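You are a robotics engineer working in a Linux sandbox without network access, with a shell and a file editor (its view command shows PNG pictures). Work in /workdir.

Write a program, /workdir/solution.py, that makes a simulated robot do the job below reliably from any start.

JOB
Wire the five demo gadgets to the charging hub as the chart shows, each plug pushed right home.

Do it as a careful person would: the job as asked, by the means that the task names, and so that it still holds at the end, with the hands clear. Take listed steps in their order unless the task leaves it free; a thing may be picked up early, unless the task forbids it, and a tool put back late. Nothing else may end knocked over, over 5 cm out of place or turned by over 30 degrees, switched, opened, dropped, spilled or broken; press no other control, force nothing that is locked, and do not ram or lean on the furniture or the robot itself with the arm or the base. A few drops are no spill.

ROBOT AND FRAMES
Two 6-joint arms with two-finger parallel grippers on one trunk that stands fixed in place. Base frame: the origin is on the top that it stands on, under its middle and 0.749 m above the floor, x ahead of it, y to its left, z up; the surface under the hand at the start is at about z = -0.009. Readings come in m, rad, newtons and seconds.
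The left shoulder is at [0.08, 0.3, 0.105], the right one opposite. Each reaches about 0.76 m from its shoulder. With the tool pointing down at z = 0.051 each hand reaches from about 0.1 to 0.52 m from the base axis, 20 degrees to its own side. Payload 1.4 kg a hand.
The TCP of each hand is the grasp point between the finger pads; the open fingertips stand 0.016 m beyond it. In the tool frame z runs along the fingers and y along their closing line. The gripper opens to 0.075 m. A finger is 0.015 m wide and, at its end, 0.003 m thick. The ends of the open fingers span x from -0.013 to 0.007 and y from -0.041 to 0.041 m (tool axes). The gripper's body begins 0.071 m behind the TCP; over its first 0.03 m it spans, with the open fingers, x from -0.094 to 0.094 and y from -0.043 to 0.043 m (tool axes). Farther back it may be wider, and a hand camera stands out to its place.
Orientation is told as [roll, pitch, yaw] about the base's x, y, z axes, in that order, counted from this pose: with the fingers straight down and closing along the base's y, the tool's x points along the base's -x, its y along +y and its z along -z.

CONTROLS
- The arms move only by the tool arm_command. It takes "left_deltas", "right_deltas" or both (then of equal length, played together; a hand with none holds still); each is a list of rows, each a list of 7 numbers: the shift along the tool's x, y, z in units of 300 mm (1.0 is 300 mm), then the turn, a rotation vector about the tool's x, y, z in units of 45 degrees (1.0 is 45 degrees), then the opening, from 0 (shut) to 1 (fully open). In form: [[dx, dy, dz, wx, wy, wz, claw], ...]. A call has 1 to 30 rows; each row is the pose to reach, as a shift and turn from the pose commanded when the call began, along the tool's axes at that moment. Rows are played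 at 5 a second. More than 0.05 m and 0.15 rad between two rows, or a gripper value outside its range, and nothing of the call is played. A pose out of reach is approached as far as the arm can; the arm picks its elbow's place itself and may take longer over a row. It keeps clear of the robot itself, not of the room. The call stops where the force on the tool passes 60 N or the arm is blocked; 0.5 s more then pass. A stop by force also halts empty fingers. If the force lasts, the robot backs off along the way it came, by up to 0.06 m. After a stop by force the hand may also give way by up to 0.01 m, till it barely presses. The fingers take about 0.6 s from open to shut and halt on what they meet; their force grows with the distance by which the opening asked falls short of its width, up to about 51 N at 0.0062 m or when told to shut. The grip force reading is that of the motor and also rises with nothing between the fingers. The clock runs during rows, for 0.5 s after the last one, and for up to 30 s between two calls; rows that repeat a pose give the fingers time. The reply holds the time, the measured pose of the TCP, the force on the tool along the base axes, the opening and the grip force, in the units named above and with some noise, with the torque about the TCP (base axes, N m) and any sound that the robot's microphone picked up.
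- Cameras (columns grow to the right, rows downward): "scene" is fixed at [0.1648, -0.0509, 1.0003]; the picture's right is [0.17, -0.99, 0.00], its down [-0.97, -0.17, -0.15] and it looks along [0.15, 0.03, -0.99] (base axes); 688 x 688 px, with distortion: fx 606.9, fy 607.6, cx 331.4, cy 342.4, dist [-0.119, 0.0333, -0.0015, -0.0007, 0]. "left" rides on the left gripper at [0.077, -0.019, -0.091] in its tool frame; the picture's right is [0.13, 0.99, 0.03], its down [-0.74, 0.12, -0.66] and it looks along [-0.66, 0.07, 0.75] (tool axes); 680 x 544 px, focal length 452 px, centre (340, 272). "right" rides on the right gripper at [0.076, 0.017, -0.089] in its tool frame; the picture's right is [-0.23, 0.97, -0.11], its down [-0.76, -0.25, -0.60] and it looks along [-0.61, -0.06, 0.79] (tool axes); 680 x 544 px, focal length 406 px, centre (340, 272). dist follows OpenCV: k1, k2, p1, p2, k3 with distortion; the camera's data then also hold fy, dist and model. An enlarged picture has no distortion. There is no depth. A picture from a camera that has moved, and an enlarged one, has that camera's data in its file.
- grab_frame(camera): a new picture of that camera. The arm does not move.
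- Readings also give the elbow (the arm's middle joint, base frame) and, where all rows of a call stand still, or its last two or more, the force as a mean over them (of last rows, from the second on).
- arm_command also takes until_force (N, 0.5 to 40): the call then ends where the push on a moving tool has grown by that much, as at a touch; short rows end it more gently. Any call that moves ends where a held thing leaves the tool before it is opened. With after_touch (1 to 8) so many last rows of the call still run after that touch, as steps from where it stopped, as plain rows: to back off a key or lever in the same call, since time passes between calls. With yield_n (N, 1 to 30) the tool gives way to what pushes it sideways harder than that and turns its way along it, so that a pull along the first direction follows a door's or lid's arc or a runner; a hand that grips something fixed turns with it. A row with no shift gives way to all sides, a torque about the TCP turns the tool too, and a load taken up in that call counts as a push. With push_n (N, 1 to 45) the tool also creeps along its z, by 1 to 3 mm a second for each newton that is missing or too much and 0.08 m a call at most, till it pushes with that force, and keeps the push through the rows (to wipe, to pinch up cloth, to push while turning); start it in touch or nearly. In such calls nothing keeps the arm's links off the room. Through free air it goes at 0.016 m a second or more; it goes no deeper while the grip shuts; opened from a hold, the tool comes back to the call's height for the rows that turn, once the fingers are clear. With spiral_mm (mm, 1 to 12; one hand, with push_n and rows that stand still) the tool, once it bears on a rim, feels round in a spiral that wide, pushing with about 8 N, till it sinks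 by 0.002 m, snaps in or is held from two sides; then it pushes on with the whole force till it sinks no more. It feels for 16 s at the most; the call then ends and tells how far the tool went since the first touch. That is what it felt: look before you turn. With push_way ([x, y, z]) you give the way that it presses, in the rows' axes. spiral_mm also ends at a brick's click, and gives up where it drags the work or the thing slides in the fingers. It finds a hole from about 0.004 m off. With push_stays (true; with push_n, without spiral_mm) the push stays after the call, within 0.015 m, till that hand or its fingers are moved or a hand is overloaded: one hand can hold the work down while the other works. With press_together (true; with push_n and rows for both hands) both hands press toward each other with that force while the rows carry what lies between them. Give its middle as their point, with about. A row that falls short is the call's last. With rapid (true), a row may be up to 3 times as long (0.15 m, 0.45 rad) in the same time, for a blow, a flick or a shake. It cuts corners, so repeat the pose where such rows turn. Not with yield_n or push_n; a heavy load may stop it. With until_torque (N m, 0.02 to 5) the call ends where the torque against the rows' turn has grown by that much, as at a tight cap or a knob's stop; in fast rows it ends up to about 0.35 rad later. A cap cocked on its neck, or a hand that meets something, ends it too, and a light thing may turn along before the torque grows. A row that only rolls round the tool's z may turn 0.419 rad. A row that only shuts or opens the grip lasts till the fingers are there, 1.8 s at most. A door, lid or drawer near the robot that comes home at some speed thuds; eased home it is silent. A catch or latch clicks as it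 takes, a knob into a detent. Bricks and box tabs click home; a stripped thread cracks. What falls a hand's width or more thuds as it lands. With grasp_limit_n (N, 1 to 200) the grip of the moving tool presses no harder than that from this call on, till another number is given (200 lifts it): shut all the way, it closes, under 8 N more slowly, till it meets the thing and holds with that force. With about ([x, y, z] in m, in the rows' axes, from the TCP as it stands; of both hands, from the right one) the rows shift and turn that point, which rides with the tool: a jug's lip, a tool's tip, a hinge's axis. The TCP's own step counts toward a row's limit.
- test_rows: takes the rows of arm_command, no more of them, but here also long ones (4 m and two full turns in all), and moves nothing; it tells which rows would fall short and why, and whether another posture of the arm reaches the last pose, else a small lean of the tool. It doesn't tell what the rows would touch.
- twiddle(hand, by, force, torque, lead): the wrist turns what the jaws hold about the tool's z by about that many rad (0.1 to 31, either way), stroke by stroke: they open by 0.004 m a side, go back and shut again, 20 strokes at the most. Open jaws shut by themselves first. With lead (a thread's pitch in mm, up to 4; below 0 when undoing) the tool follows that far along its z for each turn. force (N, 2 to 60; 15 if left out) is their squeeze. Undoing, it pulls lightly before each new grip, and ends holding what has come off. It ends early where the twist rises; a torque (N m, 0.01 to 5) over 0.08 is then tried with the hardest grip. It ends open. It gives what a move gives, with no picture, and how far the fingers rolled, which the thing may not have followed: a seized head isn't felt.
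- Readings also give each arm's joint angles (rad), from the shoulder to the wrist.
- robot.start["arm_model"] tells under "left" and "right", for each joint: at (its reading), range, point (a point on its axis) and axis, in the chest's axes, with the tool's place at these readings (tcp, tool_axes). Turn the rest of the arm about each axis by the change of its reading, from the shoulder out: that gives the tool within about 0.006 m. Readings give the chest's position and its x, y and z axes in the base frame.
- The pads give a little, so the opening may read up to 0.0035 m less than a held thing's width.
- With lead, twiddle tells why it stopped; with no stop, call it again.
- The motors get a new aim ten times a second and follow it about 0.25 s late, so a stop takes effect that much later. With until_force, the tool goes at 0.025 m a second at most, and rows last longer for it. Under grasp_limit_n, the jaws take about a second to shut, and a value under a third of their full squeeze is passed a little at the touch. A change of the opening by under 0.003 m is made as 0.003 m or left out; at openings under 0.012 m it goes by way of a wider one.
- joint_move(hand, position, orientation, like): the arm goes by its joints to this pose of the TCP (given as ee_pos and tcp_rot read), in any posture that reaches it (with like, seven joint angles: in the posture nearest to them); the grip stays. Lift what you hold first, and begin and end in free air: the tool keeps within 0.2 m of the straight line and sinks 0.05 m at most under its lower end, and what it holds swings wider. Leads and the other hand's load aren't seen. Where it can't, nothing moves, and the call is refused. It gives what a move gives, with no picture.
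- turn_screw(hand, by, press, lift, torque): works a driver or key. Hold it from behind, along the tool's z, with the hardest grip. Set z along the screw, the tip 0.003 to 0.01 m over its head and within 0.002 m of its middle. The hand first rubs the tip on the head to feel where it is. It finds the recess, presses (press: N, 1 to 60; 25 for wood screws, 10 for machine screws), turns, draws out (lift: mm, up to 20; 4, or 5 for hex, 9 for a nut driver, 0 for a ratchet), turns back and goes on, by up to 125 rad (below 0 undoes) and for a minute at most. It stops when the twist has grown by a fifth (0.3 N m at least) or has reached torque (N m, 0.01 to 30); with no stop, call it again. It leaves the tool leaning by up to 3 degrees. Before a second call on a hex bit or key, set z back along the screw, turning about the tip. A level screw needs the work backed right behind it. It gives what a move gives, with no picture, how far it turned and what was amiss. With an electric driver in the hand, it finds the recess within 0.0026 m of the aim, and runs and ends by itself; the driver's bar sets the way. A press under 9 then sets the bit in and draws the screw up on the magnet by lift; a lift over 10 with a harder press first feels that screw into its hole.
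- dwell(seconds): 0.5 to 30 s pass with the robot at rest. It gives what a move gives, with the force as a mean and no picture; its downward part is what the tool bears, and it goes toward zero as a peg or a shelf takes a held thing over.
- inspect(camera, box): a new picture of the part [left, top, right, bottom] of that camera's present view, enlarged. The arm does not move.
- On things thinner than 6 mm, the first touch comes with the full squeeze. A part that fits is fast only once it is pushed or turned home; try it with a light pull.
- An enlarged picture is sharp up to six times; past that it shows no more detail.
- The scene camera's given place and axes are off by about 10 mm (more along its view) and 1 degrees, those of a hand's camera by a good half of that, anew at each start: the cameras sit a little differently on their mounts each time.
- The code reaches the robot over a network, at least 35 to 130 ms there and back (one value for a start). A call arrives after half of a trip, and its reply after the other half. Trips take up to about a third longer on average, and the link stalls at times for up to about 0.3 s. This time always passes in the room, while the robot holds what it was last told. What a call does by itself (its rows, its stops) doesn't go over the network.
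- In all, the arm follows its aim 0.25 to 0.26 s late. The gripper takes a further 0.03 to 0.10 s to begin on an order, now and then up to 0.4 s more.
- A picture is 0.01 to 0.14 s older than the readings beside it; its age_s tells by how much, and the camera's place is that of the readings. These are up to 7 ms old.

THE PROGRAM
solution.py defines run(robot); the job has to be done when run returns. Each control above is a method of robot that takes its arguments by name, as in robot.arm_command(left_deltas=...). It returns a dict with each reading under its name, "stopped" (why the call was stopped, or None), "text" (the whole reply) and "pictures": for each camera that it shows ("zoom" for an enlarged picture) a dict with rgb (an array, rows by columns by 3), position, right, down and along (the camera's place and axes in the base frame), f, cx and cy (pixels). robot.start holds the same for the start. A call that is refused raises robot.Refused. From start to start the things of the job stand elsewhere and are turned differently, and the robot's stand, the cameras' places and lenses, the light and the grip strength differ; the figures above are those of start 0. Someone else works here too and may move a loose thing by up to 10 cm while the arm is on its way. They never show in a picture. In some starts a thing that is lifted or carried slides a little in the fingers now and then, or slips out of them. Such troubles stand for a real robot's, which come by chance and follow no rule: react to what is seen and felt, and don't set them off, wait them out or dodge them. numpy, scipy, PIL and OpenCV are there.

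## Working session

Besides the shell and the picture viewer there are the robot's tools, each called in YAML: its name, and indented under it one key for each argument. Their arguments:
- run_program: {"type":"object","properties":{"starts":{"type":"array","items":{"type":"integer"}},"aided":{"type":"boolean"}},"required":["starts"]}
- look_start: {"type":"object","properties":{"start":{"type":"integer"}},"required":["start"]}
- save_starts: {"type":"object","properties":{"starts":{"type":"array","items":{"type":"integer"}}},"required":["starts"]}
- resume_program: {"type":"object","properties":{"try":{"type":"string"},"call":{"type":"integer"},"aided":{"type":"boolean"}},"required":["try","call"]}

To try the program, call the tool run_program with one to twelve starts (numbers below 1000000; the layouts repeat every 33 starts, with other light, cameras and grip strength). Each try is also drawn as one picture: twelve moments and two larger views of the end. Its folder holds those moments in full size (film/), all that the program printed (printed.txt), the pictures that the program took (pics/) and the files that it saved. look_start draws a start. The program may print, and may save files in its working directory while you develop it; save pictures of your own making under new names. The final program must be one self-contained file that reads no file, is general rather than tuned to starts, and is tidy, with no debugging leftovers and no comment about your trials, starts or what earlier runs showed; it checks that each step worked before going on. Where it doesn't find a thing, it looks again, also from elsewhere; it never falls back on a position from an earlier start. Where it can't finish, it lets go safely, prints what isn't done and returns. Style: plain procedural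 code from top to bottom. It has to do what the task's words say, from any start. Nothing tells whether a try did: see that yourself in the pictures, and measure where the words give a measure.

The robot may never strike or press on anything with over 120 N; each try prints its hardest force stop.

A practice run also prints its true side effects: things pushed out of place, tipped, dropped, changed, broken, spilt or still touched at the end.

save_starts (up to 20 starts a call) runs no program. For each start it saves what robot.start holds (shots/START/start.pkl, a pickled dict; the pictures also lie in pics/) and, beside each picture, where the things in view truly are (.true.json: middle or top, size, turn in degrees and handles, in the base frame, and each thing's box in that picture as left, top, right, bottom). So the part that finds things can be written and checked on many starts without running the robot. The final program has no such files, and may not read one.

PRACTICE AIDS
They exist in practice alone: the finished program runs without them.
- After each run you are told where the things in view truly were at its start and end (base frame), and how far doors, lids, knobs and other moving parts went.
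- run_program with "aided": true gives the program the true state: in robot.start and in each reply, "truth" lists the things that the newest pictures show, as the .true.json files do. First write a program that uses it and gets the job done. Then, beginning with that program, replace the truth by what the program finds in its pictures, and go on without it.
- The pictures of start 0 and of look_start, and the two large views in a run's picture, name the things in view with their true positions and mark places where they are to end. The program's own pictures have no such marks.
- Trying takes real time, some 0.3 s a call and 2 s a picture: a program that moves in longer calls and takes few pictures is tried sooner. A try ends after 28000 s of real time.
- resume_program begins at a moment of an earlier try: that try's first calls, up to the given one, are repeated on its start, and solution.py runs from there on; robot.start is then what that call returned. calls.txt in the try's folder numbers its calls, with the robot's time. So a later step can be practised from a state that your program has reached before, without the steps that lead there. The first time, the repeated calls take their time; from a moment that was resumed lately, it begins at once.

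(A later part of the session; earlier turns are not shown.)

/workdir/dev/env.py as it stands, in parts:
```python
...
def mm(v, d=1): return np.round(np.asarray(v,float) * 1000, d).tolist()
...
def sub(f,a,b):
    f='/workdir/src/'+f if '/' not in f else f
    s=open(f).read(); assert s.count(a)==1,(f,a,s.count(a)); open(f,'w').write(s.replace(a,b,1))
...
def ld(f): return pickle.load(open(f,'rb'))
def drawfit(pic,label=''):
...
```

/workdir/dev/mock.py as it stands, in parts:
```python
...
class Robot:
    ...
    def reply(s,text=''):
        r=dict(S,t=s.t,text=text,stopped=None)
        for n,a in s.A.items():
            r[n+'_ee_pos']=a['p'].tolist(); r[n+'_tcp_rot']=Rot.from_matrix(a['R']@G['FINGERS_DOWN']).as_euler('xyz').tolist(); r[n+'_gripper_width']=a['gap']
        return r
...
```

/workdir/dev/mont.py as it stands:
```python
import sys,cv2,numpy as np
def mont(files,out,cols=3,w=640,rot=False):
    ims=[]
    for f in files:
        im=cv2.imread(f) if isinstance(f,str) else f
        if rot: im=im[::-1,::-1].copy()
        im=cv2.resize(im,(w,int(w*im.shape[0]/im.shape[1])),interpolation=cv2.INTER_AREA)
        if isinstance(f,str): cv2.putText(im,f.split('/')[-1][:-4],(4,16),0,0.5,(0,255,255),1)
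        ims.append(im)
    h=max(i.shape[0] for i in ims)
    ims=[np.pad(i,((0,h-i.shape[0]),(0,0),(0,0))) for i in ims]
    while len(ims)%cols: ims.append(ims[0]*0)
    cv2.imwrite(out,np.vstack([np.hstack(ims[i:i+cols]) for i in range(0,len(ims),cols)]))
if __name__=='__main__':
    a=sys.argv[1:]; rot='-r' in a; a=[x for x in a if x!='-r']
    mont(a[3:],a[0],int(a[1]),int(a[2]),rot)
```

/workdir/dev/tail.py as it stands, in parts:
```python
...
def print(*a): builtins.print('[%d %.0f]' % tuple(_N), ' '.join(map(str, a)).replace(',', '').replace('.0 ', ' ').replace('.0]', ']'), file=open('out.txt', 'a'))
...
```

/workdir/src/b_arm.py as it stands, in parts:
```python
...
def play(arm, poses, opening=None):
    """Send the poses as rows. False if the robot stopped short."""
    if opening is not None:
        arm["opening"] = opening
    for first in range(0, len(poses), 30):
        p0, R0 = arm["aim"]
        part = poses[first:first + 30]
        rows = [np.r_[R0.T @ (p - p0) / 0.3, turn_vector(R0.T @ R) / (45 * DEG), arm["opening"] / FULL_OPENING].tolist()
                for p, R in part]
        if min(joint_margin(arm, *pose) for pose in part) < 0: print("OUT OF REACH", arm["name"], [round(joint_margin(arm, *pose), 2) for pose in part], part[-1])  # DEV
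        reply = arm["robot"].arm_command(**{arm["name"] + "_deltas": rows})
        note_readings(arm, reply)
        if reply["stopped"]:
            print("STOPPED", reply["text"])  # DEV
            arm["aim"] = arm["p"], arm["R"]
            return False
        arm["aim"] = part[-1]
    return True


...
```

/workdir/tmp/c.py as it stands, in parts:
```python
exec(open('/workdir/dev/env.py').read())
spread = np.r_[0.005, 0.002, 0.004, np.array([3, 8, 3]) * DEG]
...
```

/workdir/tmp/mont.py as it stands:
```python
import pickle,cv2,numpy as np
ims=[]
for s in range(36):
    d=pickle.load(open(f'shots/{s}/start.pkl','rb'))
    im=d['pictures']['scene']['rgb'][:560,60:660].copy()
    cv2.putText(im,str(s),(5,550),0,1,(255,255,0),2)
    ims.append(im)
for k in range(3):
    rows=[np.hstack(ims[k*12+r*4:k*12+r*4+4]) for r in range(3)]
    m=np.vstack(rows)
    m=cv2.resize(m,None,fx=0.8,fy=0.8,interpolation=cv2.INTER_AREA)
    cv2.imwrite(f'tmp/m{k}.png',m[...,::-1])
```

```bash
cd /workdir && cat > lg.sh <<'E'
#!/bin/bash
# lg.sh RUN_startN [exclude-regex]
sed -n '/JOB/,$p' runs/$1/out.txt | grep -v -E "^\[[0-9 ]+\] +(${2:-XXXX})" | sed -E 's/^\[([0-9]+) [0-9]+\] +/\1 /; s/RESULT.* (True|False)/=> \1/' | cut -c1-${3:-220}
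E
chmod +x lg.sh; ./lg.sh 027_start31
```

```text
35 JOB green round turn 1 ([331 -84] -103 11.9 1.67) truth ([321 -77 -2] -103 90) ('plug in' 'left' 0 [0 -43 0] None)
37 spot [-2.2 -15.1 13.1] [-1 -3.7 1.6] 0.88 0.62
39 refit [-5.4 0.1 0.7] [-0.7 0.9 -0.2] 0.89
47 lower [-2.9 1.1 15.4] [15.4 18.2 18.7 15.3 7.3 5.5 1.7 -1.4] [-0.8 -0 -1.4] 5.3
49 held heel [-18.3 -0.5 -5.6] [0.2 -43.5 -0.7] 0.44 gap 10.6
52 refit [1.9 -0.6 -0.5] [0.2 -0.4 0.2] 0.86
58 lower [1.8 -0.7 19.3] [19.3 14.2 10.5 5.7 1.4 -0.6] [0.5 -0.1 -0.6] 6.4
60 held heel [-5 -0.8 -7.7] [-0 -48.4 -0.2] 0.57 gap 10.6
62 lean [3.2 -1.2 0] [2.9 -1 0.1]
62 held heel [-5.1 -1.6 -8.4] [-3.3 -43.3 0.1] 0.48 gap 10.6
63 socket [-1.2 -2.8 4.3] 0.91
68 sight [-4.1 0.4 2.4] [-0.4 0.7 2.1] [-0 0.6 2.6] [0.2 -0.2 1.4] [-0.1 1.2 -0.2]
69 held heel [-5 -0.8 -8.5] [-0.7 -43.6 -0.3] 0.48 gap 10.6
69 close [0 2.6 0.9] 0.8
71 poke [1.5 0.4 0.4] ([422 -43 60] -3 90)
74 heard: snap
76 push (14 10.5 2.1 1.3) (2 8 0.3 -0.3) (19 14.7 2.9 2.0) (2 10.4 -0.1 -0.1) ([431 -44 59] -3 89)
79 => True
83 JOB blue small turn 1 ([372 -221] -49 12.8 1.69) truth ([360 -214 -4] -49 90) ('plug in' 'right' 0 [0 -43 0] None)
85 spot [-0.7 -8.4 -4.6] [-1.1 -1.2 -0.4] 0.84 0.64
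87 refit [-2.5 1.6 3.3] [-0.4 2.1 -0.2] 0.88
92 lower [-0.6 -1.1 15] [15 9.7 4.1 1 -1.3] [0 0.6 -1.3] 4.8
94 held heel [-11.6 0.9 -6.4] [-0.1 -43.8 -0.7] 0.45 gap 12.0
97 refit [0.8 -0.8 -0.2] [0.5 -0.2 -0.4] 0.89
102 lower [0.6 0.8 17.6] [17.6 14.1 6.8 3 -0.2] [-0.3 0.1 -0.2] 3.3
104 held heel [-6.6 0.9 -6.1] [0.3 -43.2 -0.2] 0.45 gap 12.0
106 lean [0.1 -2.3 1.2] [0.1 -2.3 1.2]
106 held heel [-7.3 0.8 -6.2] [-0.4 -41.6 -1.8] 0.41 gap 12.0
107 socket [-3 -0.9 0.8] 1.0
110 sight [2.7 -0.9 6.1] [0 0.1 3] [-0 -0.6 -0.6]
111 held heel [-6.6 1 -6.1] [-0 -43.2 -1] 0.43 gap 12.0
111 close [-0 -4 2.2] 0.76
118 poke [0.7 0.4 1] [0.6 0.2 0.7] [0.4 0.1 0.9] [0.8 1.1 1.8] [1 1.2 1.6] [1.3 1.2 1.5] ([430 60 60] -2 84)
121 heard: snap
123 push (14 7 0.5 2.2) (2 3.7 1 1.6) (19 10.4 0.1 2.5) (2 6.3 0.9 1.5) ([436 60 60] -2 84)
126 => True
130 JOB purple small turn 1 ([225 -26] -80 12.3 1.67) truth ([214 -18 -4] -79 90) ('shift' 'left' 1.1 [0 -20 0] ([318 -92] -1.0))
132 spot [5.7 -16.4 -3.6] [-2 -4.4 2.5] 0.9 0.66
134 refit [-2.4 1.1 6.9] [-1.2 1.9 -0.4] 0.89
140 lower [-2.5 -0.4 8.9] [8.9 8.9 4.6 2.5 2.1 2] [2 -2.3 2] 7.9
147 lower [-1.1 1.3 32] [32 29.6 23.1 22.3 22.1] [0.2 -0.2 22.1] 18.1
149 => False
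153 JOB red small turn 1 ([245 -99] -36 12.9 1.68) truth ([233 -93 -4] -36 90) ('plug in' 'left' 0 [0 -43 0] None)
155 spot [-3.6 -9.1 2.1] [-3.4 -0.7 1.4] 0.89 0.6
157 refit [-2.7 0.4 4] [-0.1 0.8 -0.4] 0.88
164 lower [1.8 -1.1 15.8] [15.8 14.6 12.5 9.8 4.6 1.7 -0.9] [-0.4 -0.2 -0.9] 5.6
166 held heel [-6.8 -0.9 -6.7] [-0.6 -43.6 0.6] 0.48 gap 12.0
168 lean [2.2 0.3 0.3] [2.8 -0.8 -0.2]
168 held heel [-6.7 -1.3 -6.8] [-2.7 -43.6 1.5] 0.5 gap 12.0
169 socket [4.5 -1.6 1.4] 1.0
171 sight [-1.8 2.5 -0.6] [-0.2 0.9 0.8]
172 held heel [-6.8 -0.6 -6.2] [-2.3 -27.5 2.1] 0.17 gap 12.0
179 lower [0.2 1.7 29.7] [29.7 25.8 21 20.2 20.2] [5.1 -2.4 20.2] 15.9
181 => False
185 JOB purple small turn 2 ([327 -91] -4 13 1.66) truth ([314 -86 -4] -4 90) ('plug in' 'right' 0 [0 -43 0] None)
187 spot [-0.6 -4.7 -7.5] [0.6 1 -0.9] 0.9 0.69
189 refit [0.4 1.6 2.5] [-0.5 1.1 0.2] 0.88
197 lower [-0.7 -2.2 15.1] [15.1 12.4 7.2 5.1 0.5 0.3 0.1 -0.3] [0.9 -0.4 -0.3] 9.3
199 held heel [-8.9 1.2 -6.1] [-0.1 -44.3 0.2] 0.44 gap 12.2
201 lean [-0.1 -4.1 3.1] [0.1 -2.3 1.5]
201 held heel [-8.4 1 -6.4] [-0.5 -43.2 -0.2] 0.47 gap 12.0
202 socket [-6.2 7.9 -4.3] 1.0
205 sight [0.9 0.7 2.8] [-0.1 -1.1 1.6] [-0 -0.1 -0.7]
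206 held heel [-8.7 1.3 -6.1] [-0.4 -44.3 -0.6] 0.47 gap 12.0
206 close [0 -3 2.2] 0.76
208 poke [0.8 -0.2 -0.1] ([421 -148 58] -2 90)
211 heard: snap
213 push (14 4.1 0.6 1.3) (2 2.4 0.2 -0.2) (19 8.9 0.6 1.8) (2 6.6 0.5 -0.4) ([427 -148 58] -2 90)
216 => True
220 JOB yellow round turn 1 ([326 29] -100 12.8 1.34) truth ([316 37 -2] -101 90) ('plug in' 'left' 2.29 [0 -43 0] None)
222 no spot
224 => False
228 JOB red small turn 2 ([320 161] 33 14.2 1.57) truth ([303 164 1] 27 80) ('plug in' 'left' 0.95 [0 -43 0] None)
230 spot [-9.2 8.6 1.8] [13.5 9 0.3] 0.55 0.74
232 => False
236 JOB red small turn 3 ([127 282] 163 8.9 1.61) truth ([303 164 1] 27 80) ('tug' 'left' 2.66 [0 0 180] ([189 202] -161.0))
238 cord at 15.5 0.83018607
244 lower [-0.6 0.8 35.6] [35.6 31.1 24.7 19.6 19.3] [-0 0 19.3] 9.3
245 cord gap 2.0
250 lower [-0.2 0.6 29.8] [29.8 24.2 19.3 19.1] [-0.2 0.2 19.1] 9.1
252 => False
256 JOB yellow round turn 2 ([326 28] -100 12.8 1.34) truth ([316 37 -2] -101 90) ('tug' 'left' 2.56 [0 -20 0] ([244 135] -1.0))
258 cord at -15 0.8153716
264 lower [1.2 0.5 34] [34 31.1 25.7 20.8 20.5] [0.1 0.3 20.5] 10.5
265 cord gap 1.1
270 lower [1.1 -1.6 31.8] [31.8 26.4 21.1 20.4] [0.6 0.4 20.4] 10.4
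272 => False
276 JOB yellow round turn 3 ([335 114] -9 13.6 1.7) truth ([319 120 -1] -9 87) ('plug in' 'left' 0 [0 -43 0] None)
278 spot [-10.5 -2.2 2.4] [-3.1 3.4 0.9] 0.9 0.56
280 refit [-1.3 1 2.5] [0.3 0.5 0.1] 0.9
285 lower [0.7 -1.5 15.8] [15.8 10.3 4.7 2 -1.6] [-0.4 0.2 -1.6] 2.0
287 held heel [-13.4 -2 -7.2] [-0.2 -39.5 0.8] 0.37 gap 10.6
290 refit [-5 -1.4 2.4] [-0 4.9 0.9] 0.83
296 lower [2.9 0.5 20.3] [20.3 16.8 10.9 5.8 2.4 -0.8] [-0.8 0.4 -0.8] 3.8
298 held heel [-5.4 -0.4 -7.5] [0 -40.7 -0.5] 0.31 gap 10.6
300 lean [2.4 0.1 -0.7] [2.7 -0.6 -0.4]
300 held heel [-7.2 -1.4 -8] [-2.3 -42.8 1.3] 0.48 gap 10.6
301 socket [4.8 -1.1 -1.3] 0.91
305 sight [-6.3 0.6 -1.7] [0 0.9 1.8] [-0.2 -0.7 1.8] [0.1 -0.2 0.2]
306 held heel [-5.9 -0.6 -7.5] [0.2 -48.1 -0.2] 0.45 gap 10.6
306 close [0 1.3 1.3] 0.91
310 poke [0.6 1.3 -0.8] [0.5 -0.7 -0.7] [0.4 0.1 -0.2] ([430 164 60] -2 94)
313 push (14 3.1 -0.3 1.0) (2 1.4 -0.4 -1.0) ([431 164 59] -3 94)
315 sight [-0 0.4 1.1]
316 held heel [11.2 2.1 -8] [0.4 -50.8 -2.2] 0.41 gap 10.6
316 close [-0 -6 0] 0.5
322 lower [-0.6 0.1 30.2] [30.2 25 20.5 20.5] [2.7 -1.4 20.5] 10.4
324 => False
328 LIMIT
```

```bash
cd /workdir && ./lg.sh 027_start17 "lower|refit|lean" 180; echo; ./lg.sh 027_start2 "lower|refit|lean" 180
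```

```text
39 JOB yellow round turn 1 ([179 -134] -121 12 1.67) truth ([175 -133 4] -121 88) ('plug in' 'left' 0 [0 -43 0] None)
41 spot [31.4 -8.2 1.7] [-1.2 -1.1 2] 0.89 0.44
52 held heel [-4 -1 -7.1] [0.7 -43.9 0.4] 0.42 gap 9.6
54 held heel [-3.4 -1.7 -7] [-0.8 -45.3 1.5] 0.44 gap 9.2
55 socket [15.3 -1.1 -4] 0.9
60 sight [-9.2 0.6 0.2] [-0.6 0.7 2.8] [-0.2 -0.1 1.4] [-0 -0.7 1.5] [0.2 -0.1 0.6]
61 held heel [-3 -0.9 -7.2] [0.6 -44 1] 0.44 gap 9.2
61 close [0 1 3.1] 0.71
63 poke [1.2 -0.5 0.5] ([439 57 65] -10 90)
70 STOPPED t: 106.1
left_ee_pos: [0.4431 0.052 0.0813]
left_tcp_rot: [-0.114 -0.77 -0.07]
left_contact_force: [1.1 0.2 -3.7]
left_torque: [-0.01 0.11 -0.01]
left_gripper_width: 0.0092
left_finger_force: 54.6
left_joint angles: [0.639 0.248 0 1.868 0.291 1.852 0.414]
left_elbow: [0.1283 0.2501 0.361]
right_ee_pos: [0.1718 -0.4973 0.1485]
right_tcp_rot: [-0.002 -0.201 -0.499]
right_contact_force: [0.4 -0.5 0.5]
right_torque: [0.03 0.03 -0.02]
right_gripper_width: 0.04
right_finger_force: 0.0
right_joint angles: [-1.033 -0.185 0 1.881 1.269 1.47 -0.525]
right_elbow: [0.0461 -0.2761 0.3651]
left joints allow a turn about the tool's z of: [2.443 -1.571]
chest position: [0.0001 0.0001 0.1049]
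chest axes: [[1 0 -0.0001] [0 1 0] [0.0001 0 1]]
stops so far: 1
stopped in row 11 (left hand): the arm was blocked (hand on something outside); the commanded pose is now the measured one
72 push (14 6.2 1.1 0.9) (2 4 -1 -1.4) (19 8.3 1.8 1.6) (2 4.9 -0.9 -1.3) (24 9.3 2.2 2.4) (2 5 -0.7 -1.5) (30 4.4 -0.6 -1.4) (2 5.1 -0.5 -0.7) ([443 56 64] -10 89)
74 pulled 1.7
75 pulled -36.4
79 sight [0.5 4.4 1.2] [0.1 2.9 1.3] [-0.4 3.1 -1.3] [-0 0.4 0.1]
80 held heel [-3.2 -0.9 -8] [0.1 -39.2 1] 0.4 gap 9.2
80 close [0 -0.4 -0.7] 0.87
82 poke [1.3 -2.1 1.4] ([438 54 65] -9 86)
87 STOPPED t: 136.6
left_ee_pos: [0.4437 0.0512 0.082]
left_tcp_rot: [-0.075 -0.701 -0.093]
left_contact_force: [1 0.1 -3]
left_torque: [0.02 0.12 -0.02]
left_gripper_width: 0.0092
left_finger_force: 53.9
left_joint angles: [0.635 0.297 0 1.761 0.424 1.841 0.422]
left_elbow: [0.1378 0.242 0.3571]
right_ee_pos: [0.1717 -0.4973 0.1485]
right_tcp_rot: [-0.002 -0.201 -0.499]
right_contact_force: [0.6 -0.2 0.4]
right_torque: [-0.02 0.01 -0.01]
right_gripper_width: 0.04
right_finger_force: 0.0
right_joint angles: [-1.033 -0.185 0 1.881 1.269 1.47 -0.525]
right_elbow: [0.046 -0.2761 0.365]
left joints allow a turn about the tool's z of: [2.443 -1.571]
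chest position: [0.0001 0.0001 0.1049]
chest axes: [[1 0 -0.0001] [0 1 0] [0.0001 0 1]]
stops so far: 2
stopped in row 10 (left hand): the arm was blocked (hand on something outside); the commanded pose is now the measured one
89 STOPPED t: 140.4
left_ee_pos: [0.4438 0.0516 0.0821]
left_tcp_rot: [-0.101 -0.7 -0.075]
left_contact_force: [0 0 -3.8]
left_torque: [-0.03 0.09 -0.02]
left_gripper_width: 0.0092
left_finger_force: 53.8
left_joint angles: [0.627 0.29 0 1.773 0.412 1.824 0.428]
left_elbow: [0.1369 0.2439 0.358]
right_ee_pos: [0.1717 -0.4973 0.1485]
right_tcp_rot: [-0.002 -0.201 -0.499]
right_contact_force: [-0.2 1.2 0.1]
right_torque: [0.03 0.01 0]
right_gripper_width: 0.04
right_finger_force: 0.1
right_joint angles: [-1.033 -0.185 0 1.881 1.269 1.47 -0.525]
right_elbow: [0.046 -0.2761 0.365]
left joints allow a turn about the tool's z of: [2.443 -1.571]
chest position: [0.0001 0.0001 0.1049]
chest axes: [[1 0 -0.0001] [0 1 0] [0.0001 0 1]]
stops so far: 3
stopped in row 10 (left hand): the arm was blocked (hand on something outside); the commanded pose is now the measured one
91 push (14 7.1 1.4 3.2) (2 4.7 -0.2 0.7) (19 8.8 2.2 3.7) (2 5.6 -0.2 0.5) (24 4.6 -0.5 0.8) (2 5.2 -0.7 0.8) (30 4.7 -0.2 0.9) (2 5.3 -0.6 0.7) ([442 56 65] -10 85)
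93 pulled 1.7
94 pulled -35.0
96 poke [2.6 -0.7 -0.1] ([440 56 65] -9 86)
101 STOPPED t: 160.9
left_ee_pos: [0.4436 0.051 0.0819]
left_tcp_rot: [-0.073 -0.702 -0.097]
left_contact_force: [0.3 1 -3.6]
left_torque: [0.03 0.1 -0.03]
left_gripper_width: 0.0092
left_finger_force: 54.3
left_joint angles: [0.635 0.297 0 1.763 0.422 1.841 0.417]
left_elbow: [0.138 0.242 0.3569]
right_ee_pos: [0.1717 -0.4973 0.1484]
right_tcp_rot: [-0.002 -0.201 -0.499]
right_contact_force: [-0.1 -0.8 0.1]
right_torque: [-0.02 0.01 0.01]
right_gripper_width: 0.04
right_finger_force: 0.0
right_joint angles: [-1.033 -0.185 0 1.881 1.269 1.47 -0.524]
right_elbow: [0.0459 -0.276 0.365]
left joints allow a turn about the tool's z of: [2.443 -1.571]
chest position: [0.0001 0.0001 0.1049]
chest axes: [[1 0 -0.0001] [0 1 0] [0.0001 0 1]]
stops so far: 4
stopped in row 10 (left hand): the arm was blocked (hand on something outside); the commanded pose is now the measured one
103 STOPPED t: 164.7
left_ee_pos: [0.4437 0.0514 0.0823]
left_tcp_rot: [-0.092 -0.693 -0.08]
left_contact_force: [0.5 -1 -0.8]
left_torque: [-0.03 0.1 -0.03]
left_gripper_width: 0.0092
left_finger_force: 53.8
left_joint angles: [0.628 0.297 0 1.759 0.428 1.826 0.426]
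left_elbow: [0.139 0.2431 0.3571]
right_ee_pos: [0.1715 -0.4974 0.1485]
right_tcp_rot: [-0.002 -0.201 -0.501]
right_contact_force: [0.7 -0.3 0.2]
right_torque: [-0.01 0.02 -0.03]
right_gripper_width: 0.04
right_finger_force: 0.0
right_joint angles: [-1.035 -0.185 0 1.881 1.269 1.47 -0.525]
right_elbow: [0.0459 -0.276 0.365]
left joints allow a turn about the tool's z of: [2.443 -1.571]
chest position: [0.0001 0.0001 0.1049]
chest axes: [[1 0 0] [0 1 0] [0 0 1]]
stops so far: 5
stopped in row 10 (left hand): the arm was blocked (hand on something outside); the commanded pose is now the measured one
105 push (14 7.6 1.6 2.0) (2 5.2 -0.1 0.0) (19 9 1.8 2.9) (2 5.6 -0.3 -0.3) (24 4.6 -0.8 -0.2) (2 5.4 -0.8 0.3) (30 4.5 -0.4 -0.0) (2 5 -0.6 0.2) ([442 56 65] -10 85)
107 pulled 1.8
108 pulled -34.8
110 poke [2.6 -0.3 0.9] ([440 56 64] -9 85)
115 STOPPED t: 185.0
left_ee_pos: [0.4435 0.0512 0.0819]
left_tcp_rot: [-0.068 -0.703 -0.101]
left_contact_force: [0.7 0.1 -2.6]
left_torque: [0.03 0.07 -0.05]
left_gripper_width: 0.0092
left_finger_force: 53.5
left_joint angles: [0.635 0.298 0 1.761 0.422 1.843 0.415]
left_elbow: [0.1379 0.2419 0.3572]
right_ee_pos: [0.1716 -0.4974 0.1485]
right_tcp_rot: [-0.002 -0.201 -0.501]
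right_contact_force: [-0.4 0.7 -1]
right_torque: [0.02 0.03 -0.01]
right_gripper_width: 0.04
right_finger_force: 0.0
right_joint angles: [-1.033 -0.185 0 1.881 1.269 1.47 -0.525]
right_elbow: [0.0459 -0.276 0.365]
left joints allow a turn about the tool's z of: [2.443 -1.571]
chest position: [0.0001 0.0001 0.1049]
chest axes: [[1 0 -0.0001] [0 1 0] [0.0001 0 1]]
stops so far: 6
stopped in row 10 (left hand): the arm was blocked (hand on something outside); the commanded pose is now the measured one
117 STOPPED t: 188.9
left_ee_pos: [0.4438 0.0514 0.0821]
left_tcp_rot: [-0.096 -0.704 -0.079]
left_contact_force: [0.1 -0.2 -2.7]
left_torque: [-0.03 0.08 -0.02]
left_gripper_width: 0.0092
left_finger_force: 54.3
left_joint angles: [0.628 0.29 0 1.775 0.408 1.829 0.424]
left_elbow: [0.137 0.2439 0.3579]
right_ee_pos: [0.1716 -0.4974 0.1485]
right_tcp_rot: [-0.002 -0.201 -0.501]
right_contact_force: [0.3 -0.2 0.1]
right_torque: [-0.01 -0.01 0.01]
right_gripper_width: 0.04
right_finger_force: 0.1
right_joint angles: [-1.033 -0.185 0 1.881 1.269 1.47 -0.525]
right_elbow: [0.0459 -0.276 0.365]
left joints allow a turn about the tool's z of: [2.443 -1.571]
chest position: [0.0001 0.0001 0.1049]
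chest axes: [[1 0 -0.0001] [0 1 0] [0.0001 0 1]]
stops so far: 7
stopped in row 10 (left hand): the arm was blocked (hand on something outside); the commanded pose is now the measured one
119 push (14 5.2 1.2 2.6) (2 2.9 -0.5 0.4) (19 8.8 2.2 4.2) (2 5.7 -0.5 1.4) (24 4.5 -0.6 1.7) (2 5.3 -0.6 1.9) (30 4.7 -0.4 1.9) (2 5.4 -0.2 2.0) ([442 56 65] -10 85)
121 pulled 1.7
122 pulled -34.2
125 sight [1.1 -1.3 -1.9] [0.2 1.9 -0.1] [-0.3 0.6 -0.1]
126 held heel [-2.1 -0.7 -6.9] [0.9 -46.4 0.9] 0.49 gap 9.2
126 close [0 0 -1.5] 0.81
132 poke [0.6 0 -0.8] [0.5 -0 -0.9] [0.7 -0 -0.7] [0.7 -0.1 -0.9] [0.8 -0.3 -0.5] ([439 57 61] -9 92)
139 STOPPED t: 229.4
left_ee_pos: [0.4425 0.0512 0.0804]
left_tcp_rot: [-0.066 -0.824 -0.103]
left_contact_force: [0.9 0.1 -2.7]
left_torque: [-0.02 0.13 -0.06]
left_gripper_width: 0.0092
left_finger_force: 54.1
left_joint angles: [0.663 0.234 0 1.913 0.225 1.909 0.393]
left_elbow: [0.124 0.2499 0.362]
right_ee_pos: [0.1716 -0.4974 0.1485]
right_tcp_rot: [-0.002 -0.201 -0.501]
right_contact_force: [-0.1 0.6 0]
right_torque: [-0.02 0.02 -0.02]
right_gripper_width: 0.04
right_finger_force: 0.1
right_joint angles: [-1.033 -0.185 0 1.881 1.269 1.47 -0.525]
right_elbow: [0.0459 -0.276 0.365]
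left joints allow a turn about the tool's z of: [2.443 -1.571]
chest position: [0.0001 0.0001 0.1049]
chest axes: [[1 0 -0.0001] [0 1 0] [0.0001 0 1]]
stops so far: 8
stopped in row 10 (left hand): the arm was blocked (hand on something outside); the commanded pose is now the measured one
141 push (14 5.9 1 2.5) (2 3.8 -0.2 0.0) (19 7.7 1.9 3.1) (2 4.3 -0.3 0.2) (24 8.6 2.8 4.0) (2 4.7 -0.3 0.4) (30 3.8 -0.8 0.3) (2 4.3 -0.6 0.4) ([443 56 63] -10 92)
143 pulled 0.7
145 poke [3.7 -0.3 -0.7] ([443 56 62] -9 93)
152 STOPPED t: 251.3
left_ee_pos: [0.4426 0.0514 0.0802]
left_tcp_rot: [-0.073 -0.824 -0.098]
left_contact_force: [0.6 0.1 -3.1]
left_torque: [-0.01 0.08 -0.03]
left_gripper_width: 0.0092
left_finger_force: 54.0
left_joint angles: [0.661 0.232 0 1.915 0.223 1.906 0.394]
left_elbow: [0.124 0.25 0.362]
right_ee_pos: [0.1716 -0.4974 0.1485]
right_tcp_rot: [-0.002 -0.201 -0.501]
right_contact_force: [-1.3 1.1 -1.2]
right_torque: [-0.04 0 -0.01]
right_gripper_width: 0.04
right_finger_force: 0.1
right_joint angles: [-1.033 -0.185 0 1.881 1.269 1.47 -0.525]
right_elbow: [0.0459 -0.276 0.365]
left joints allow a turn about the tool's z of: [2.443 -1.571]
chest position: [0.0001 0.0001 0.1049]
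chest axes: [[1 0 -0.0001] [0 1 0] [0.0001 0 1]]
stops so far: 9
stopped in row 10 (left hand): the arm was blocked (hand on something outside); the commanded pose is now the measured one
154 push (14 6.2 1.3 0.7) (2 4.1 -0.4 -1.4) (19 7.6 2.2 1.7) (2 4.6 -0.1 -1.6) (24 8.3 2.3 2.3) (2 4.6 -0.1 -1.4) (30 3.8 -0.7 -1.6) (2 4 -1.2 -0.9) ([443 56 63] -10 91)
156 pulled 1.0
158 poke [3.8 -0.1 2.6] ([443 56 62] -9 93)
165 STOPPED t: 273.2
left_ee_pos: [0.4425 0.0514 0.0805]
left_tcp_rot: [-0.07 -0.826 -0.1]
left_contact_force: [0.1 0.9 -2.5]
left_torque: [-0.03 0.09 -0.04]
left_gripper_width: 0.0092
left_finger_force: 53.9
left_joint angles: [0.663 0.232 0 1.916 0.222 1.911 0.394]
left_elbow: [0.1241 0.2501 0.3621]
right_ee_pos: [0.1716 -0.4974 0.1485]
right_tcp_rot: [-0.002 -0.201 -0.501]
right_contact_force: [-0.5 -0.2 0.8]
right_torque: [0.02 -0.02 0.01]
right_gripper_width: 0.04
right_finger_force: 0.0
right_joint angles: [-1.033 -0.185 0 1.881 1.269 1.47 -0.525]
right_elbow: [0.0459 -0.276 0.365]
left joints allow a turn about the tool's z of: [2.443 -1.571]
chest position: [0.0001 0.0001 0.1049]
chest axes: [[1 0 -0.0001] [0 1 0] [0.0001 0 1]]
stops so far: 10
stopped in row 10 (left hand): the arm was blocked (hand on something outside); the commanded pose is now the measured one
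167 push (14 6.1 1.3 4.0) (2 4 -0.1 2.4) (19 7.6 2.4 4.9) (2 4.6 -0.1 1.8) (24 8.5 2.7 5.7) (2 4.5 -0.5 1.8) (30 3.8 -0.7 2.1) (2 4.2 -0.5 2.1) ([443 56 62] -10 92)
169 pulled 0.9
177 => False
181 JOB red small turn 1 ([190 -80] -75 13.5 1.68) truth ([184 -78 2] -75 90) ('plug in' 'left' 0 [0 -43 0] None)
183 spot [14.5 -18.8 5.8] [-4.6 -4.3 1.7] 0.88 0.7
193 held heel [-9.1 -0.5 -5.5] [1.7 -43.9 0.1] 0.51 gap 12.0
195 held heel [-8.6 -1.1 -5.4] [0.5 -45.5 3.5] 0.44 gap 12.0
196 socket [4.9 -0.1 -0.3] 1.0
201 sight [-2.1 6.3 6] [-0.4 3.1 2.9] [-0.2 1.2 1.1] [0.1 1.5 0.9] [-0.2 0.6 -0]
202 held heel [-6.4 -0 -4.9] [1.1 -40.8 0] 0.28 gap 12.0
210 => False
214 JOB green round turn 1 ([265 -309] -105 9.8 1.56) truth ([260 -306 3] -105 90) ('shift' 'right' 1.15 [0 0 0] ([239 -165] -9.0))
216 spot [11.2 -3.2 -13.9] [-2.8 -0.3 -1.9] 0.83 0.23
230 => False
234 JOB blue small turn 1 ([271 -219] -106 13.2 1.69) truth ([266 -216 2] -106 90) ('plug in' 'left' 0.21 [0 -43 0] None)
236 spot [26.6 -11.9 4.8] [-0.8 -4.7 1.8] 0.89 0.74
249 gap 0.0
254 => False
258 LIMIT

36 JOB green round turn 1 ([287 -261] -94 10.5 1.61) truth ([284 -263 -2] -93 90) ('shift' 'right' 1.22 [0 0 0] ([277 -242] -44.0))
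38 spot [7.2 -3.1 -9.8] [-0.7 -0.7 1.8] 0.76 0.44
54 => False
59 JOB purple small turn 1 ([176 -175] -76 12.5 1.64) truth ([170 -175 -3] -76 90) ('shift' 'left' 1.25 [0 -38 0] ([272 -167] -4.0))
61 spot [12.8 -10.3 -1.8] [0.3 -2.8 -0.2] 0.9 0.61
79 => False
84 JOB red small turn 1 ([183 -240] -39 12.6 1.69) truth ([175 -242 -3] -39 90) ('shift' 'right' 1.34 [0 0 0] ([296 6] -4.0))
86 spot [2.4 -6.3 -15.7] [-2.8 0.1 0.2] 0.91 0.51
102 => False
107 JOB blue small turn 1 ([372 -360] -94 12.9 1.7) truth ([371 -363 -3] -94 90) ('tug' 'right' 3.37 [0 0 180] ([215 -179] 156.0))
109 cord at -0.5 0.75637174
118 cord gap 1.9
129 => False
134 JOB red small turn 2 ([297 -4] 10 12.9 1.65) truth ([291 -3 -3] 11 88) ('plug in' 'left' 0 [0 -43 0] None)
136 spot [3.5 -2.9 -7.1] [-0.9 0.7 -0.1] 0.9 0.68
146 held heel [-6.2 -0.6 -6.3] [-0.5 -43.3 0] 0.51 gap 12.2
148 held heel [-6 -0.6 -6.3] [0.1 -44.1 0.3] 0.48 gap 12.2
149 socket [13.4 0.2 -3] 1.0
154 sight [-2.8 0.3 1.4] [-0.3 1.3 1.9] [0 -1.4 1.7] [0.1 1.3 0.4] [-0 0.9 0.4]
155 held heel [-8.2 -0.7 -6.8] [0.5 -30.8 0] 0.25 gap 12.2
164 => False
169 JOB purple small turn 2 ([281 -168] -29 12.4 1.65) truth ([274 -168 -2] -29 86) ('plug in' 'right' 0 [0 -43 0] None)
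171 spot [-0.4 -1.1 -7.7] [0.3 5.1 1.1] 0.85 0.67
181 held heel [-6.7 0.9 -7.1] [0.7 -43 0.3] 0.45 gap 12.2
183 held heel [-5.8 1.1 -7.2] [1.2 -43.9 -1.5] 0.38 gap 12.2
184 socket [5.1 -2.7 -1.6] 1.0
187 sight [-5 1 -0.4] [2.7 -0.2 3] [-1.9 0.1 -1.2]
188 held heel [-6.9 1.2 -7.1] [0.7 -42.9 -0.9] 0.52 gap 12.2
188 close [0 0.1 0.7] 0.8
190 poke [2 1.4 0] ([403 -336 59] -6 89)
197 push (14 4.8 1.6 2.0) (2 2.4 1 -0.2) (19 6.3 0.7 2.8) (2 2.4 1.1 -0.4) (24 7.3 2.7 3.6) (2 1.9 1.2 -0.6) ([403 -336 60] -6 88)
199 pulled -23.8
204 sight [-1.1 -1.3 -0.4] [3 -0.3 3] [-3.5 0.6 -1.1] [3.2 -0.1 1.5] [-3.7 -0 -2.9]
205 held heel [-6.9 1.2 -7.1] [0.5 -43.1 -0.7] 0.52 gap 12.2
205 close [-0 1.2 -0.6] 0.68
207 poke [4.3 -0.2 4.1] ([403 -335 63] -6 90)
214 STOPPED t: 295.3
left_ee_pos: [0.1691 0.4994 0.1503]
left_tcp_rot: [0.005 -0.197 0.497]
left_contact_force: [-0.3 -1.2 0]
left_torque: [0.03 0.02 0]
left_gripper_width: 0.022
left_finger_force: 0.1
left_joint angles: [-1.042 -0.182 0 1.873 1.278 1.475 -0.536]
left_elbow: [0.0458 0.2758 0.365]
right_ee_pos: [0.3887 -0.334 0.0672]
right_tcp_rot: [0.028 -0.703 -0.1]
right_contact_force: [-0.6 -0.1 0.5]
right_torque: [-0.01 0.04 0.01]
right_gripper_width: 0.0122
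right_finger_force: 50.7
right_joint angles: [-0.122 -0.185 0 2.342 0.283 1.527 -0.017]
right_elbow: [0.032 -0.2958 0.3649]
right joints allow a turn about the tool's z of: [2.094 -2.094]
chest position: [-0.0001 0.0001 0.105]
chest axes: [[1 0.0001 0] [-0.0001 1 0] [0 0 1]]
stops so far: 1
stopped in row 11 (right hand): the arm was blocked (hand on something outside); the commanded pose is now the measured one
216 push (14 8.3 0.2 2.4) (2 5.6 0.6 -0.1) (19 8.7 -0.3 3.2) (2 4.9 -0.1 -0.2) (24 9.7 0.4 4.2) (2 5.2 -1 -0.2) (30 -9.2 0.7 -9.9) (2 5.1 -0.6 1.7) ([404 -336 59] -6 90)
218 pulled -5.5
220 poke [5.6 0.3 0.3] ([404 -336 59] -6 89)
225 STOPPED t: 314.2
left_ee_pos: [0.1691 0.4994 0.1503]
left_tcp_rot: [0.005 -0.197 0.497]
left_contact_force: [0.4 -1.8 -0.2]
left_torque: [0.01 0.01 0.03]
left_gripper_width: 0.022
left_finger_force: 0.0
left_joint angles: [-1.042 -0.182 0 1.873 1.278 1.475 -0.536]
left_elbow: [0.0458 0.2758 0.365]
right_ee_pos: [0.3908 -0.334 0.0688]
right_tcp_rot: [0.037 -0.71 -0.107]
right_contact_force: [-0.7 0.1 0.5]
right_torque: [0.01 0.08 -0.01]
right_gripper_width: 0.0122
right_finger_force: 50.8
right_joint angles: [-0.124 -0.183 0 2.339 0.276 1.524 -0.014]
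right_elbow: [0.032 -0.2961 0.3651]
right joints allow a turn about the tool's z of: [2.094 -2.094]
chest position: [-0.0001 0.0001 0.105]
chest axes: [[1 0.0001 0] [-0.0001 1 0] [0 0 1]]
stops so far: 2
stopped in row 9 (right hand): the arm was blocked (hand on something outside); the commanded pose is now the measured one
227 STOPPED t: 318.1
left_ee_pos: [0.1691 0.4994 0.1503]
left_tcp_rot: [0.005 -0.197 0.497]
left_contact_force: [0.4 0.1 0]
left_torque: [-0.01 0.03 0.03]
left_gripper_width: 0.022
left_finger_force: 0.0
left_joint angles: [-1.042 -0.182 0 1.873 1.278 1.475 -0.536]
left_elbow: [0.0458 0.2758 0.365]
right_ee_pos: [0.4044 -0.3365 0.0746]
right_tcp_rot: [0.021 -0.791 -0.092]
right_contact_force: [3.3 0.4 -6.3]
right_torque: [-0.02 0.06 0]
right_gripper_width: 0.0122
right_finger_force: 50.8
right_joint angles: [-0.124 -0.188 0 2.361 0.18 1.529 -0.023]
right_elbow: [0.031 -0.296 0.3638]
right joints allow a turn about the tool's z of: [2.094 -2.094]
chest position: [-0.0001 0.0001 0.105]
chest axes: [[1 0.0002 -0.0001] [-0.0002 1 0.0001] [0.0001 -0.0001 1]]
stops so far: 3
stopped in row 10 (right hand): the arm was blocked (hand on something outside); the commanded pose is now the measured one
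229 push (14 9.1 0.6 2.4) (2 6.7 -0.5 -0.3) (19 10 0.4 3.2) (2 6.7 -0.3 -0.2) (24 -7 0.8 -9.0) (2 5.2 0.4 0.8) (30 7.5 -0.6 -0.4) (2 7 -0.6 -0.6) ([405 -336 59] -6 89)
231 pulled -17.7
233 poke [4.2 0 1.6] ([403 -335 59] -6 89)
238 STOPPED t: 337.2
left_ee_pos: [0.1691 0.4994 0.1503]
left_tcp_rot: [0.005 -0.197 0.497]
left_contact_force: [1.3 0.2 -0.2]
left_torque: [-0.01 -0.03 -0.01]
left_gripper_width: 0.022
left_finger_force: 0.0
left_joint angles: [-1.042 -0.182 0 1.873 1.278 1.475 -0.536]
left_elbow: [0.0458 0.2758 0.365]
right_ee_pos: [0.3889 -0.3327 0.0674]
right_tcp_rot: [0.033 -0.7 -0.098]
right_contact_force: [-2 -0.7 -0.7]
right_torque: [-0.01 -0.05 -0.01]
right_gripper_width: 0.0122
right_finger_force: 51.2
right_joint angles: [-0.122 -0.182 0 2.337 0.288 1.522 -0.017]
right_elbow: [0.033 -0.2969 0.3651]
right joints allow a turn about the tool's z of: [2.094 -2.094]
chest position: [-0.0001 0.0001 0.105]
chest axes: [[1 0.0002 0] [-0.0002 1 0] [0 0 1]]
stops so far: 4
stopped in row 10 (right hand): the arm was blocked (hand on something outside); the commanded pose is now the measured one
240 STOPPED t: 341.4
left_ee_pos: [0.1691 0.4994 0.1503]
left_tcp_rot: [0.005 -0.197 0.497]
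left_contact_force: [0.2 -0.1 -0.2]
left_torque: [-0.03 -0.02 0.02]
left_gripper_width: 0.022
left_finger_force: 0.1
left_joint angles: [-1.042 -0.182 0 1.873 1.278 1.475 -0.536]
left_elbow: [0.0458 0.2758 0.365]
right_ee_pos: [0.4048 -0.3364 0.0748]
right_tcp_rot: [0.032 -0.794 -0.103]
right_contact_force: [0.8 0 -2.9]
right_torque: [-0.01 0.1 -0.01]
right_gripper_width: 0.0122
right_finger_force: 50.9
right_joint angles: [-0.126 -0.188 0 2.363 0.173 1.522 -0.017]
right_elbow: [0.031 -0.296 0.3639]
right joints allow a turn about the tool's z of: [2.094 -2.094]
chest position: [-0.0001 0.0001 0.105]
chest axes: [[1 0.0001 -0.0001] [-0.0001 1 0] [0.0001 0 1]]
stops so far: 5
stopped in row 11 (right hand): the arm was blocked (hand on something outside); the commanded pose is now the measured one
242 push (14 7.8 1.2 3.7) (2 5.5 0.4 1.1) (19 9.2 1 4.5) (2 6.2 0.4 1.1) (24 -9.1 2.2 -8.9) (2 4.8 -0.7 2.7) (30 7.9 -0.5 1.7) (2 8.2 -0.3 1.2) ([407 -336 59] -6 90)
244 pulled -13.6
246 sight [4.1 -0.2 0.3] [-1.7 0.3 -0.3]
247 held heel [-6.9 1.3 -7.2] [0.5 -43.9 -1] 0.5 gap 12.2
247 close [-0 -0.4 0.3] 0.83
249 poke [2.3 1.5 0.3] ([403 -335 59] -6 89)
254 STOPPED t: 365.4
left_ee_pos: [0.1692 0.4993 0.1503]
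left_tcp_rot: [0.005 -0.197 0.497]
left_contact_force: [0.3 -0.3 0.4]
left_torque: [0 0.01 0.04]
left_gripper_width: 0.022
left_finger_force: 0.0
left_joint angles: [-1.042 -0.182 0 1.873 1.278 1.475 -0.536]
left_elbow: [0.0458 0.2758 0.365]
right_ee_pos: [0.4 -0.3353 0.0752]
right_tcp_rot: [0.035 -0.759 -0.105]
right_contact_force: [1.6 -1.5 -0.1]
right_torque: [-0.02 0.07 0.01]
right_gripper_width: 0.0122
right_finger_force: 50.7
right_joint angles: [-0.126 -0.187 0 2.34 0.23 1.522 -0.014]
right_elbow: [0.0309 -0.2959 0.3641]
right joints allow a turn about the tool's z of: [2.094 -2.094]
chest position: [-0.0002 0.0001 0.105]
chest axes: [[1 0 0] [0 1 0] [0 0 1]]
stops so far: 6
stopped in row 10 (right hand): the arm was blocked (hand on something outside); the commanded pose is now the measured one
256 STOPPED t: 369.3
left_ee_pos: [0.1691 0.4994 0.1503]
left_tcp_rot: [0.005 -0.197 0.497]
left_contact_force: [-0.1 -0.5 0.5]
left_torque: [0.01 -0.04 -0.02]
left_gripper_width: 0.022
left_finger_force: 0.1
left_joint angles: [-1.042 -0.182 0 1.873 1.278 1.475 -0.536]
left_elbow: [0.0458 0.2758 0.365]
right_ee_pos: [0.4036 -0.3362 0.075]
right_tcp_rot: [0.042 -0.782 -0.105]
right_contact_force: [1.1 -0.2 -2.6]
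right_torque: [0.01 0.06 -0.01]
right_gripper_width: 0.0122
right_finger_force: 50.9
right_joint angles: [-0.133 -0.187 0 2.354 0.192 1.511 -0.019]
right_elbow: [0.0309 -0.2959 0.3641]
right joints allow a turn about the tool's z of: [2.094 -2.094]
chest position: [-0.0001 0.0001 0.105]
chest axes: [[1 0.0001 -0.0001] [-0.0001 1 0] [0.0001 0 1]]
stops so far: 7
stopped in row 10 (right hand): the arm was blocked (hand on something outside); the commanded pose is now the measured one
258 push (14 6.3 1.3 2.5) (2 3.8 0.8 0.1) (19 7.8 0.4 3.4) (2 4.6 -0 -0.2) (24 0.4 1.1 -0.5) (2 3.8 0.1 0.2) (30 4.3 0.7 0.1) (2 5.1 -0.4 0.3) ([406 -336 59] -6 89)
260 pulled -16.3
262 poke [2.9 0.4 -0.8] ([404 -336 59] -6 88)
267 STOPPED t: 388.5
left_ee_pos: [0.1691 0.4994 0.1503]
left_tcp_rot: [0.005 -0.197 0.497]
left_contact_force: [-0.4 0.5 0.9]
left_torque: [-0.01 0.04 -0.03]
left_gripper_width: 0.022
left_finger_force: 0.1
left_joint angles: [-1.042 -0.182 0 1.873 1.278 1.475 -0.536]
left_elbow: [0.0458 0.2758 0.365]
right_ee_pos: [0.4035 -0.3371 0.0757]
right_tcp_rot: [0.04 -0.778 -0.114]
right_contact_force: [0.6 0.6 -3.6]
right_torque: [-0.03 0.08 0]
right_gripper_width: 0.0122
right_finger_force: 50.9
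right_joint angles: [-0.133 -0.185 0 2.347 0.201 1.517 -0.014]
right_elbow: [0.0323 -0.2961 0.3649]
right joints allow a turn about the tool's z of: [2.094 -2.094]
chest position: [-0.0001 0.0001 0.105]
chest axes: [[1 0.0001 -0.0001] [-0.0001 1 0] [0.0001 0 1]]
stops so far: 8
stopped in row 10 (right hand): the arm was blocked (hand on something outside); the commanded pose is now the measured one
269 STOPPED t: 392.4
left_ee_pos: [0.1691 0.4994 0.1503]
left_tcp_rot: [0.005 -0.197 0.497]
left_contact_force: [0.7 -0.1 -0.7]
left_torque: [0 0.01 0.01]
left_gripper_width: 0.022
left_finger_force: 0.0
left_joint angles: [-1.042 -0.182 0 1.873 1.278 1.475 -0.536]
left_elbow: [0.0458 0.2758 0.365]
right_ee_pos: [0.3922 -0.3351 0.0695]
right_tcp_rot: [0.04 -0.724 -0.111]
right_contact_force: [-1.3 -1 0]
right_torque: [0.02 0 -0.03]
right_gripper_width: 0.0122
right_finger_force: 51.2
right_joint angles: [-0.129 -0.187 0 2.346 0.26 1.518 -0.014]
right_elbow: [0.0309 -0.2961 0.3639]
right joints allow a turn about the tool's z of: [2.094 -2.094]
chest position: [-0.0001 0.0001 0.105]
chest axes: [[1 0.0001 0] [-0.0001 1 0] [0 0 1]]
stops so far: 9
stopped in row 10 (right hand): the arm was blocked (hand on something outside); the commanded pose is now the measured one
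271 push (14 7.2 0.6 1.3) (2 5 -1.3 -1.2) (19 8.4 0.5 2.0) (2 4.9 0.4 -1.1) (24 4.2 -0.6 -1.0) (2 4.9 -0.3 -1.2) (30 -7.7 0.7 -9.1) (2 3.1 -0.3 0.0) ([404 -336 59] -6 89)
273 pulled -8.2
275 poke [3.6 0.1 3] ([404 -337 59] -6 88)
280 STOPPED t: 411.1
left_ee_pos: [0.1691 0.4994 0.1503]
left_tcp_rot: [0.005 -0.197 0.497]
left_contact_force: [-0.2 0.3 0.1]
left_torque: [0.01 0 0.03]
left_gripper_width: 0.022
left_finger_force: 0.0
left_joint angles: [-1.042 -0.182 0 1.873 1.278 1.475 -0.536]
left_elbow: [0.0458 0.2758 0.365]
right_ee_pos: [0.4045 -0.3364 0.0754]
right_tcp_rot: [0.042 -0.791 -0.113]
right_contact_force: [0.3 -0.1 -3.4]
right_torque: [-0.05 0.08 -0.03]
right_gripper_width: 0.0122
right_finger_force: 51.0
right_joint angles: [-0.131 -0.188 0 2.358 0.182 1.515 -0.012]
right_elbow: [0.0311 -0.2961 0.364]
right joints allow a turn about the tool's z of: [2.094 -2.094]
chest position: [-0.0001 0.0001 0.105]
chest axes: [[1 0.0002 -0.0001] [-0.0002 1 0] [0.0001 0 1]]
stops so far: 10
stopped in row 9 (right hand): the arm was blocked (hand on something outside); the commanded pose is now the measured one
282 STOPPED t: 415.0
left_ee_pos: [0.1691 0.4994 0.1503]
left_tcp_rot: [0.005 -0.197 0.497]
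left_contact_force: [0.4 0.1 0.3]
left_torque: [0 0.02 -0.01]
left_gripper_width: 0.022
left_finger_force: 0.0
left_joint angles: [-1.042 -0.182 0 1.873 1.278 1.475 -0.536]
left_elbow: [0.0458 0.2758 0.365]
right_ee_pos: [0.404 -0.3373 0.0753]
right_tcp_rot: [0.04 -0.787 -0.112]
right_contact_force: [1.4 0.1 -3.8]
right_torque: [-0.01 0.12 -0.02]
right_gripper_width: 0.0122
right_finger_force: 50.9
right_joint angles: [-0.133 -0.187 0 2.356 0.188 1.517 -0.014]
right_elbow: [0.031 -0.2961 0.3639]
right joints allow a turn about the tool's z of: [2.094 -2.094]
chest position: [-0.0001 0.0001 0.105]
chest axes: [[1 0.0002 -0.0001] [-0.0002 1 0.0001] [0.0001 -0.0001 1]]
stops so far: 11
stopped in row 10 (right hand): the arm was blocked (hand on something outside); the commanded pose is now the measured one
284 push (14 9 0.5 4.8) (2 6.8 -0.6 2.1) (19 10.1 0.7 5.7) (2 6.6 -0.1 2.4) (24 5.2 0.3 2.5) (2 6 0.2 1.9) (30 4.8 -0.7 2.3) (2 6 -0.2 2.0) ([407 -337 60] -6 88)
286 pulled -15.8
296 STOPPED t: 431.4
left_ee_pos: [0.1691 0.4994 0.1503]
left_tcp_rot: [0.005 -0.197 0.497]
left_contact_force: [0.6 -0.5 0.2]
left_torque: [-0.02 0.04 0.01]
left_gripper_width: 0.022
left_finger_force: 0.1
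left_joint angles: [-1.042 -0.182 0 1.873 1.278 1.475 -0.536]
left_elbow: [0.0458 0.2758 0.365]
right_ee_pos: [0.2894 -0.2205 0.0125]
right_tcp_rot: [-0.056 -0.796 -0.023]
right_contact_force: [-5.4 -1.9 6.1]
right_torque: [0 0.09 0.02]
right_gripper_width: 0.0122
right_finger_force: 50.6
right_joint angles: [0.569 -0.464 0 2.786 0.143 2.032 0.45]
right_elbow: [-0.023 -0.353 0.3411]
right joints allow a turn about the tool's z of: [1.571 -2.793]
chest position: [-0.0002 0.0001 0.105]
chest axes: [[1 0 0] [0 1 0] [0 0 1]]
stops so far: 12 the hardest at 68 N
stopped in row 2 (right hand): the force on the tool passed its limit at 68 N (the readings are from after the stop); the commanded pose is now the measured one
298 => False
303 LIMIT
```

```bash
cd /workdir && python3 - <<'E'
exec(open('/workdir/dev/env.py').read())
sub('b_arm.py','print("STOPPED", reply["text"])','print("STOPPED", reply["text"].splitlines()[-1][:90], mm(arm["p"], 0))')
ims=[]
for run,f in (('027_start17','0061_close'),('027_start17','0072_push'),('027_start17','0202_held'),('027_start2','0155_held'),('027_start2','0188_close'),('027_start2','0197_push'),('027_start31','0172_held'),('027_start31','0316_held')):
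    d=ld(f'/workdir/runs/{run}/{f}.pkl'); pic=d if isinstance(d,dict) else d[0]
    ims.append(drawfit(pic,run[4:]+' '+f))
mont(ims,'/workdir/tmp/m.png',4,400)
E
grep -E "^\[(29[0-9]|24[0-9]) .*lower" runs/027_start2/out.txt runs/027_start17/out.txt | cut -c1-250; grep -E "^\[23[0-9] .*refit" runs/027_start17/out.txt; ls runs/027_start2/film
```

```text
runs/027_start2/out.txt:[296 431]   lower [1.1 -0.9 28.6] [28.6 24.6 19.4 17.1 16 14.6 13.8 17.4] [-1.4 -2.3 17.4] 31.1
runs/027_start17/out.txt:[248 382]   lower [4.4 -4.2 4.1] [4.1 4.2 3.3 2.9 2.7 0.5 0.6 0.6 0.1 0.1] [0.6 -2.1 0.1] 8.9
[238 374]   refit [-7 -2.2 6.8] [-0.4 0.9 -1.4] 0.7
00_0s.png
01_28s.png
02_46s.png
03_70s.png
04_101s.png
05_130s.png
06_160s.png
07_204s.png
08_252s.png
09_314s.png
10_372s.png
11_439s.png
```

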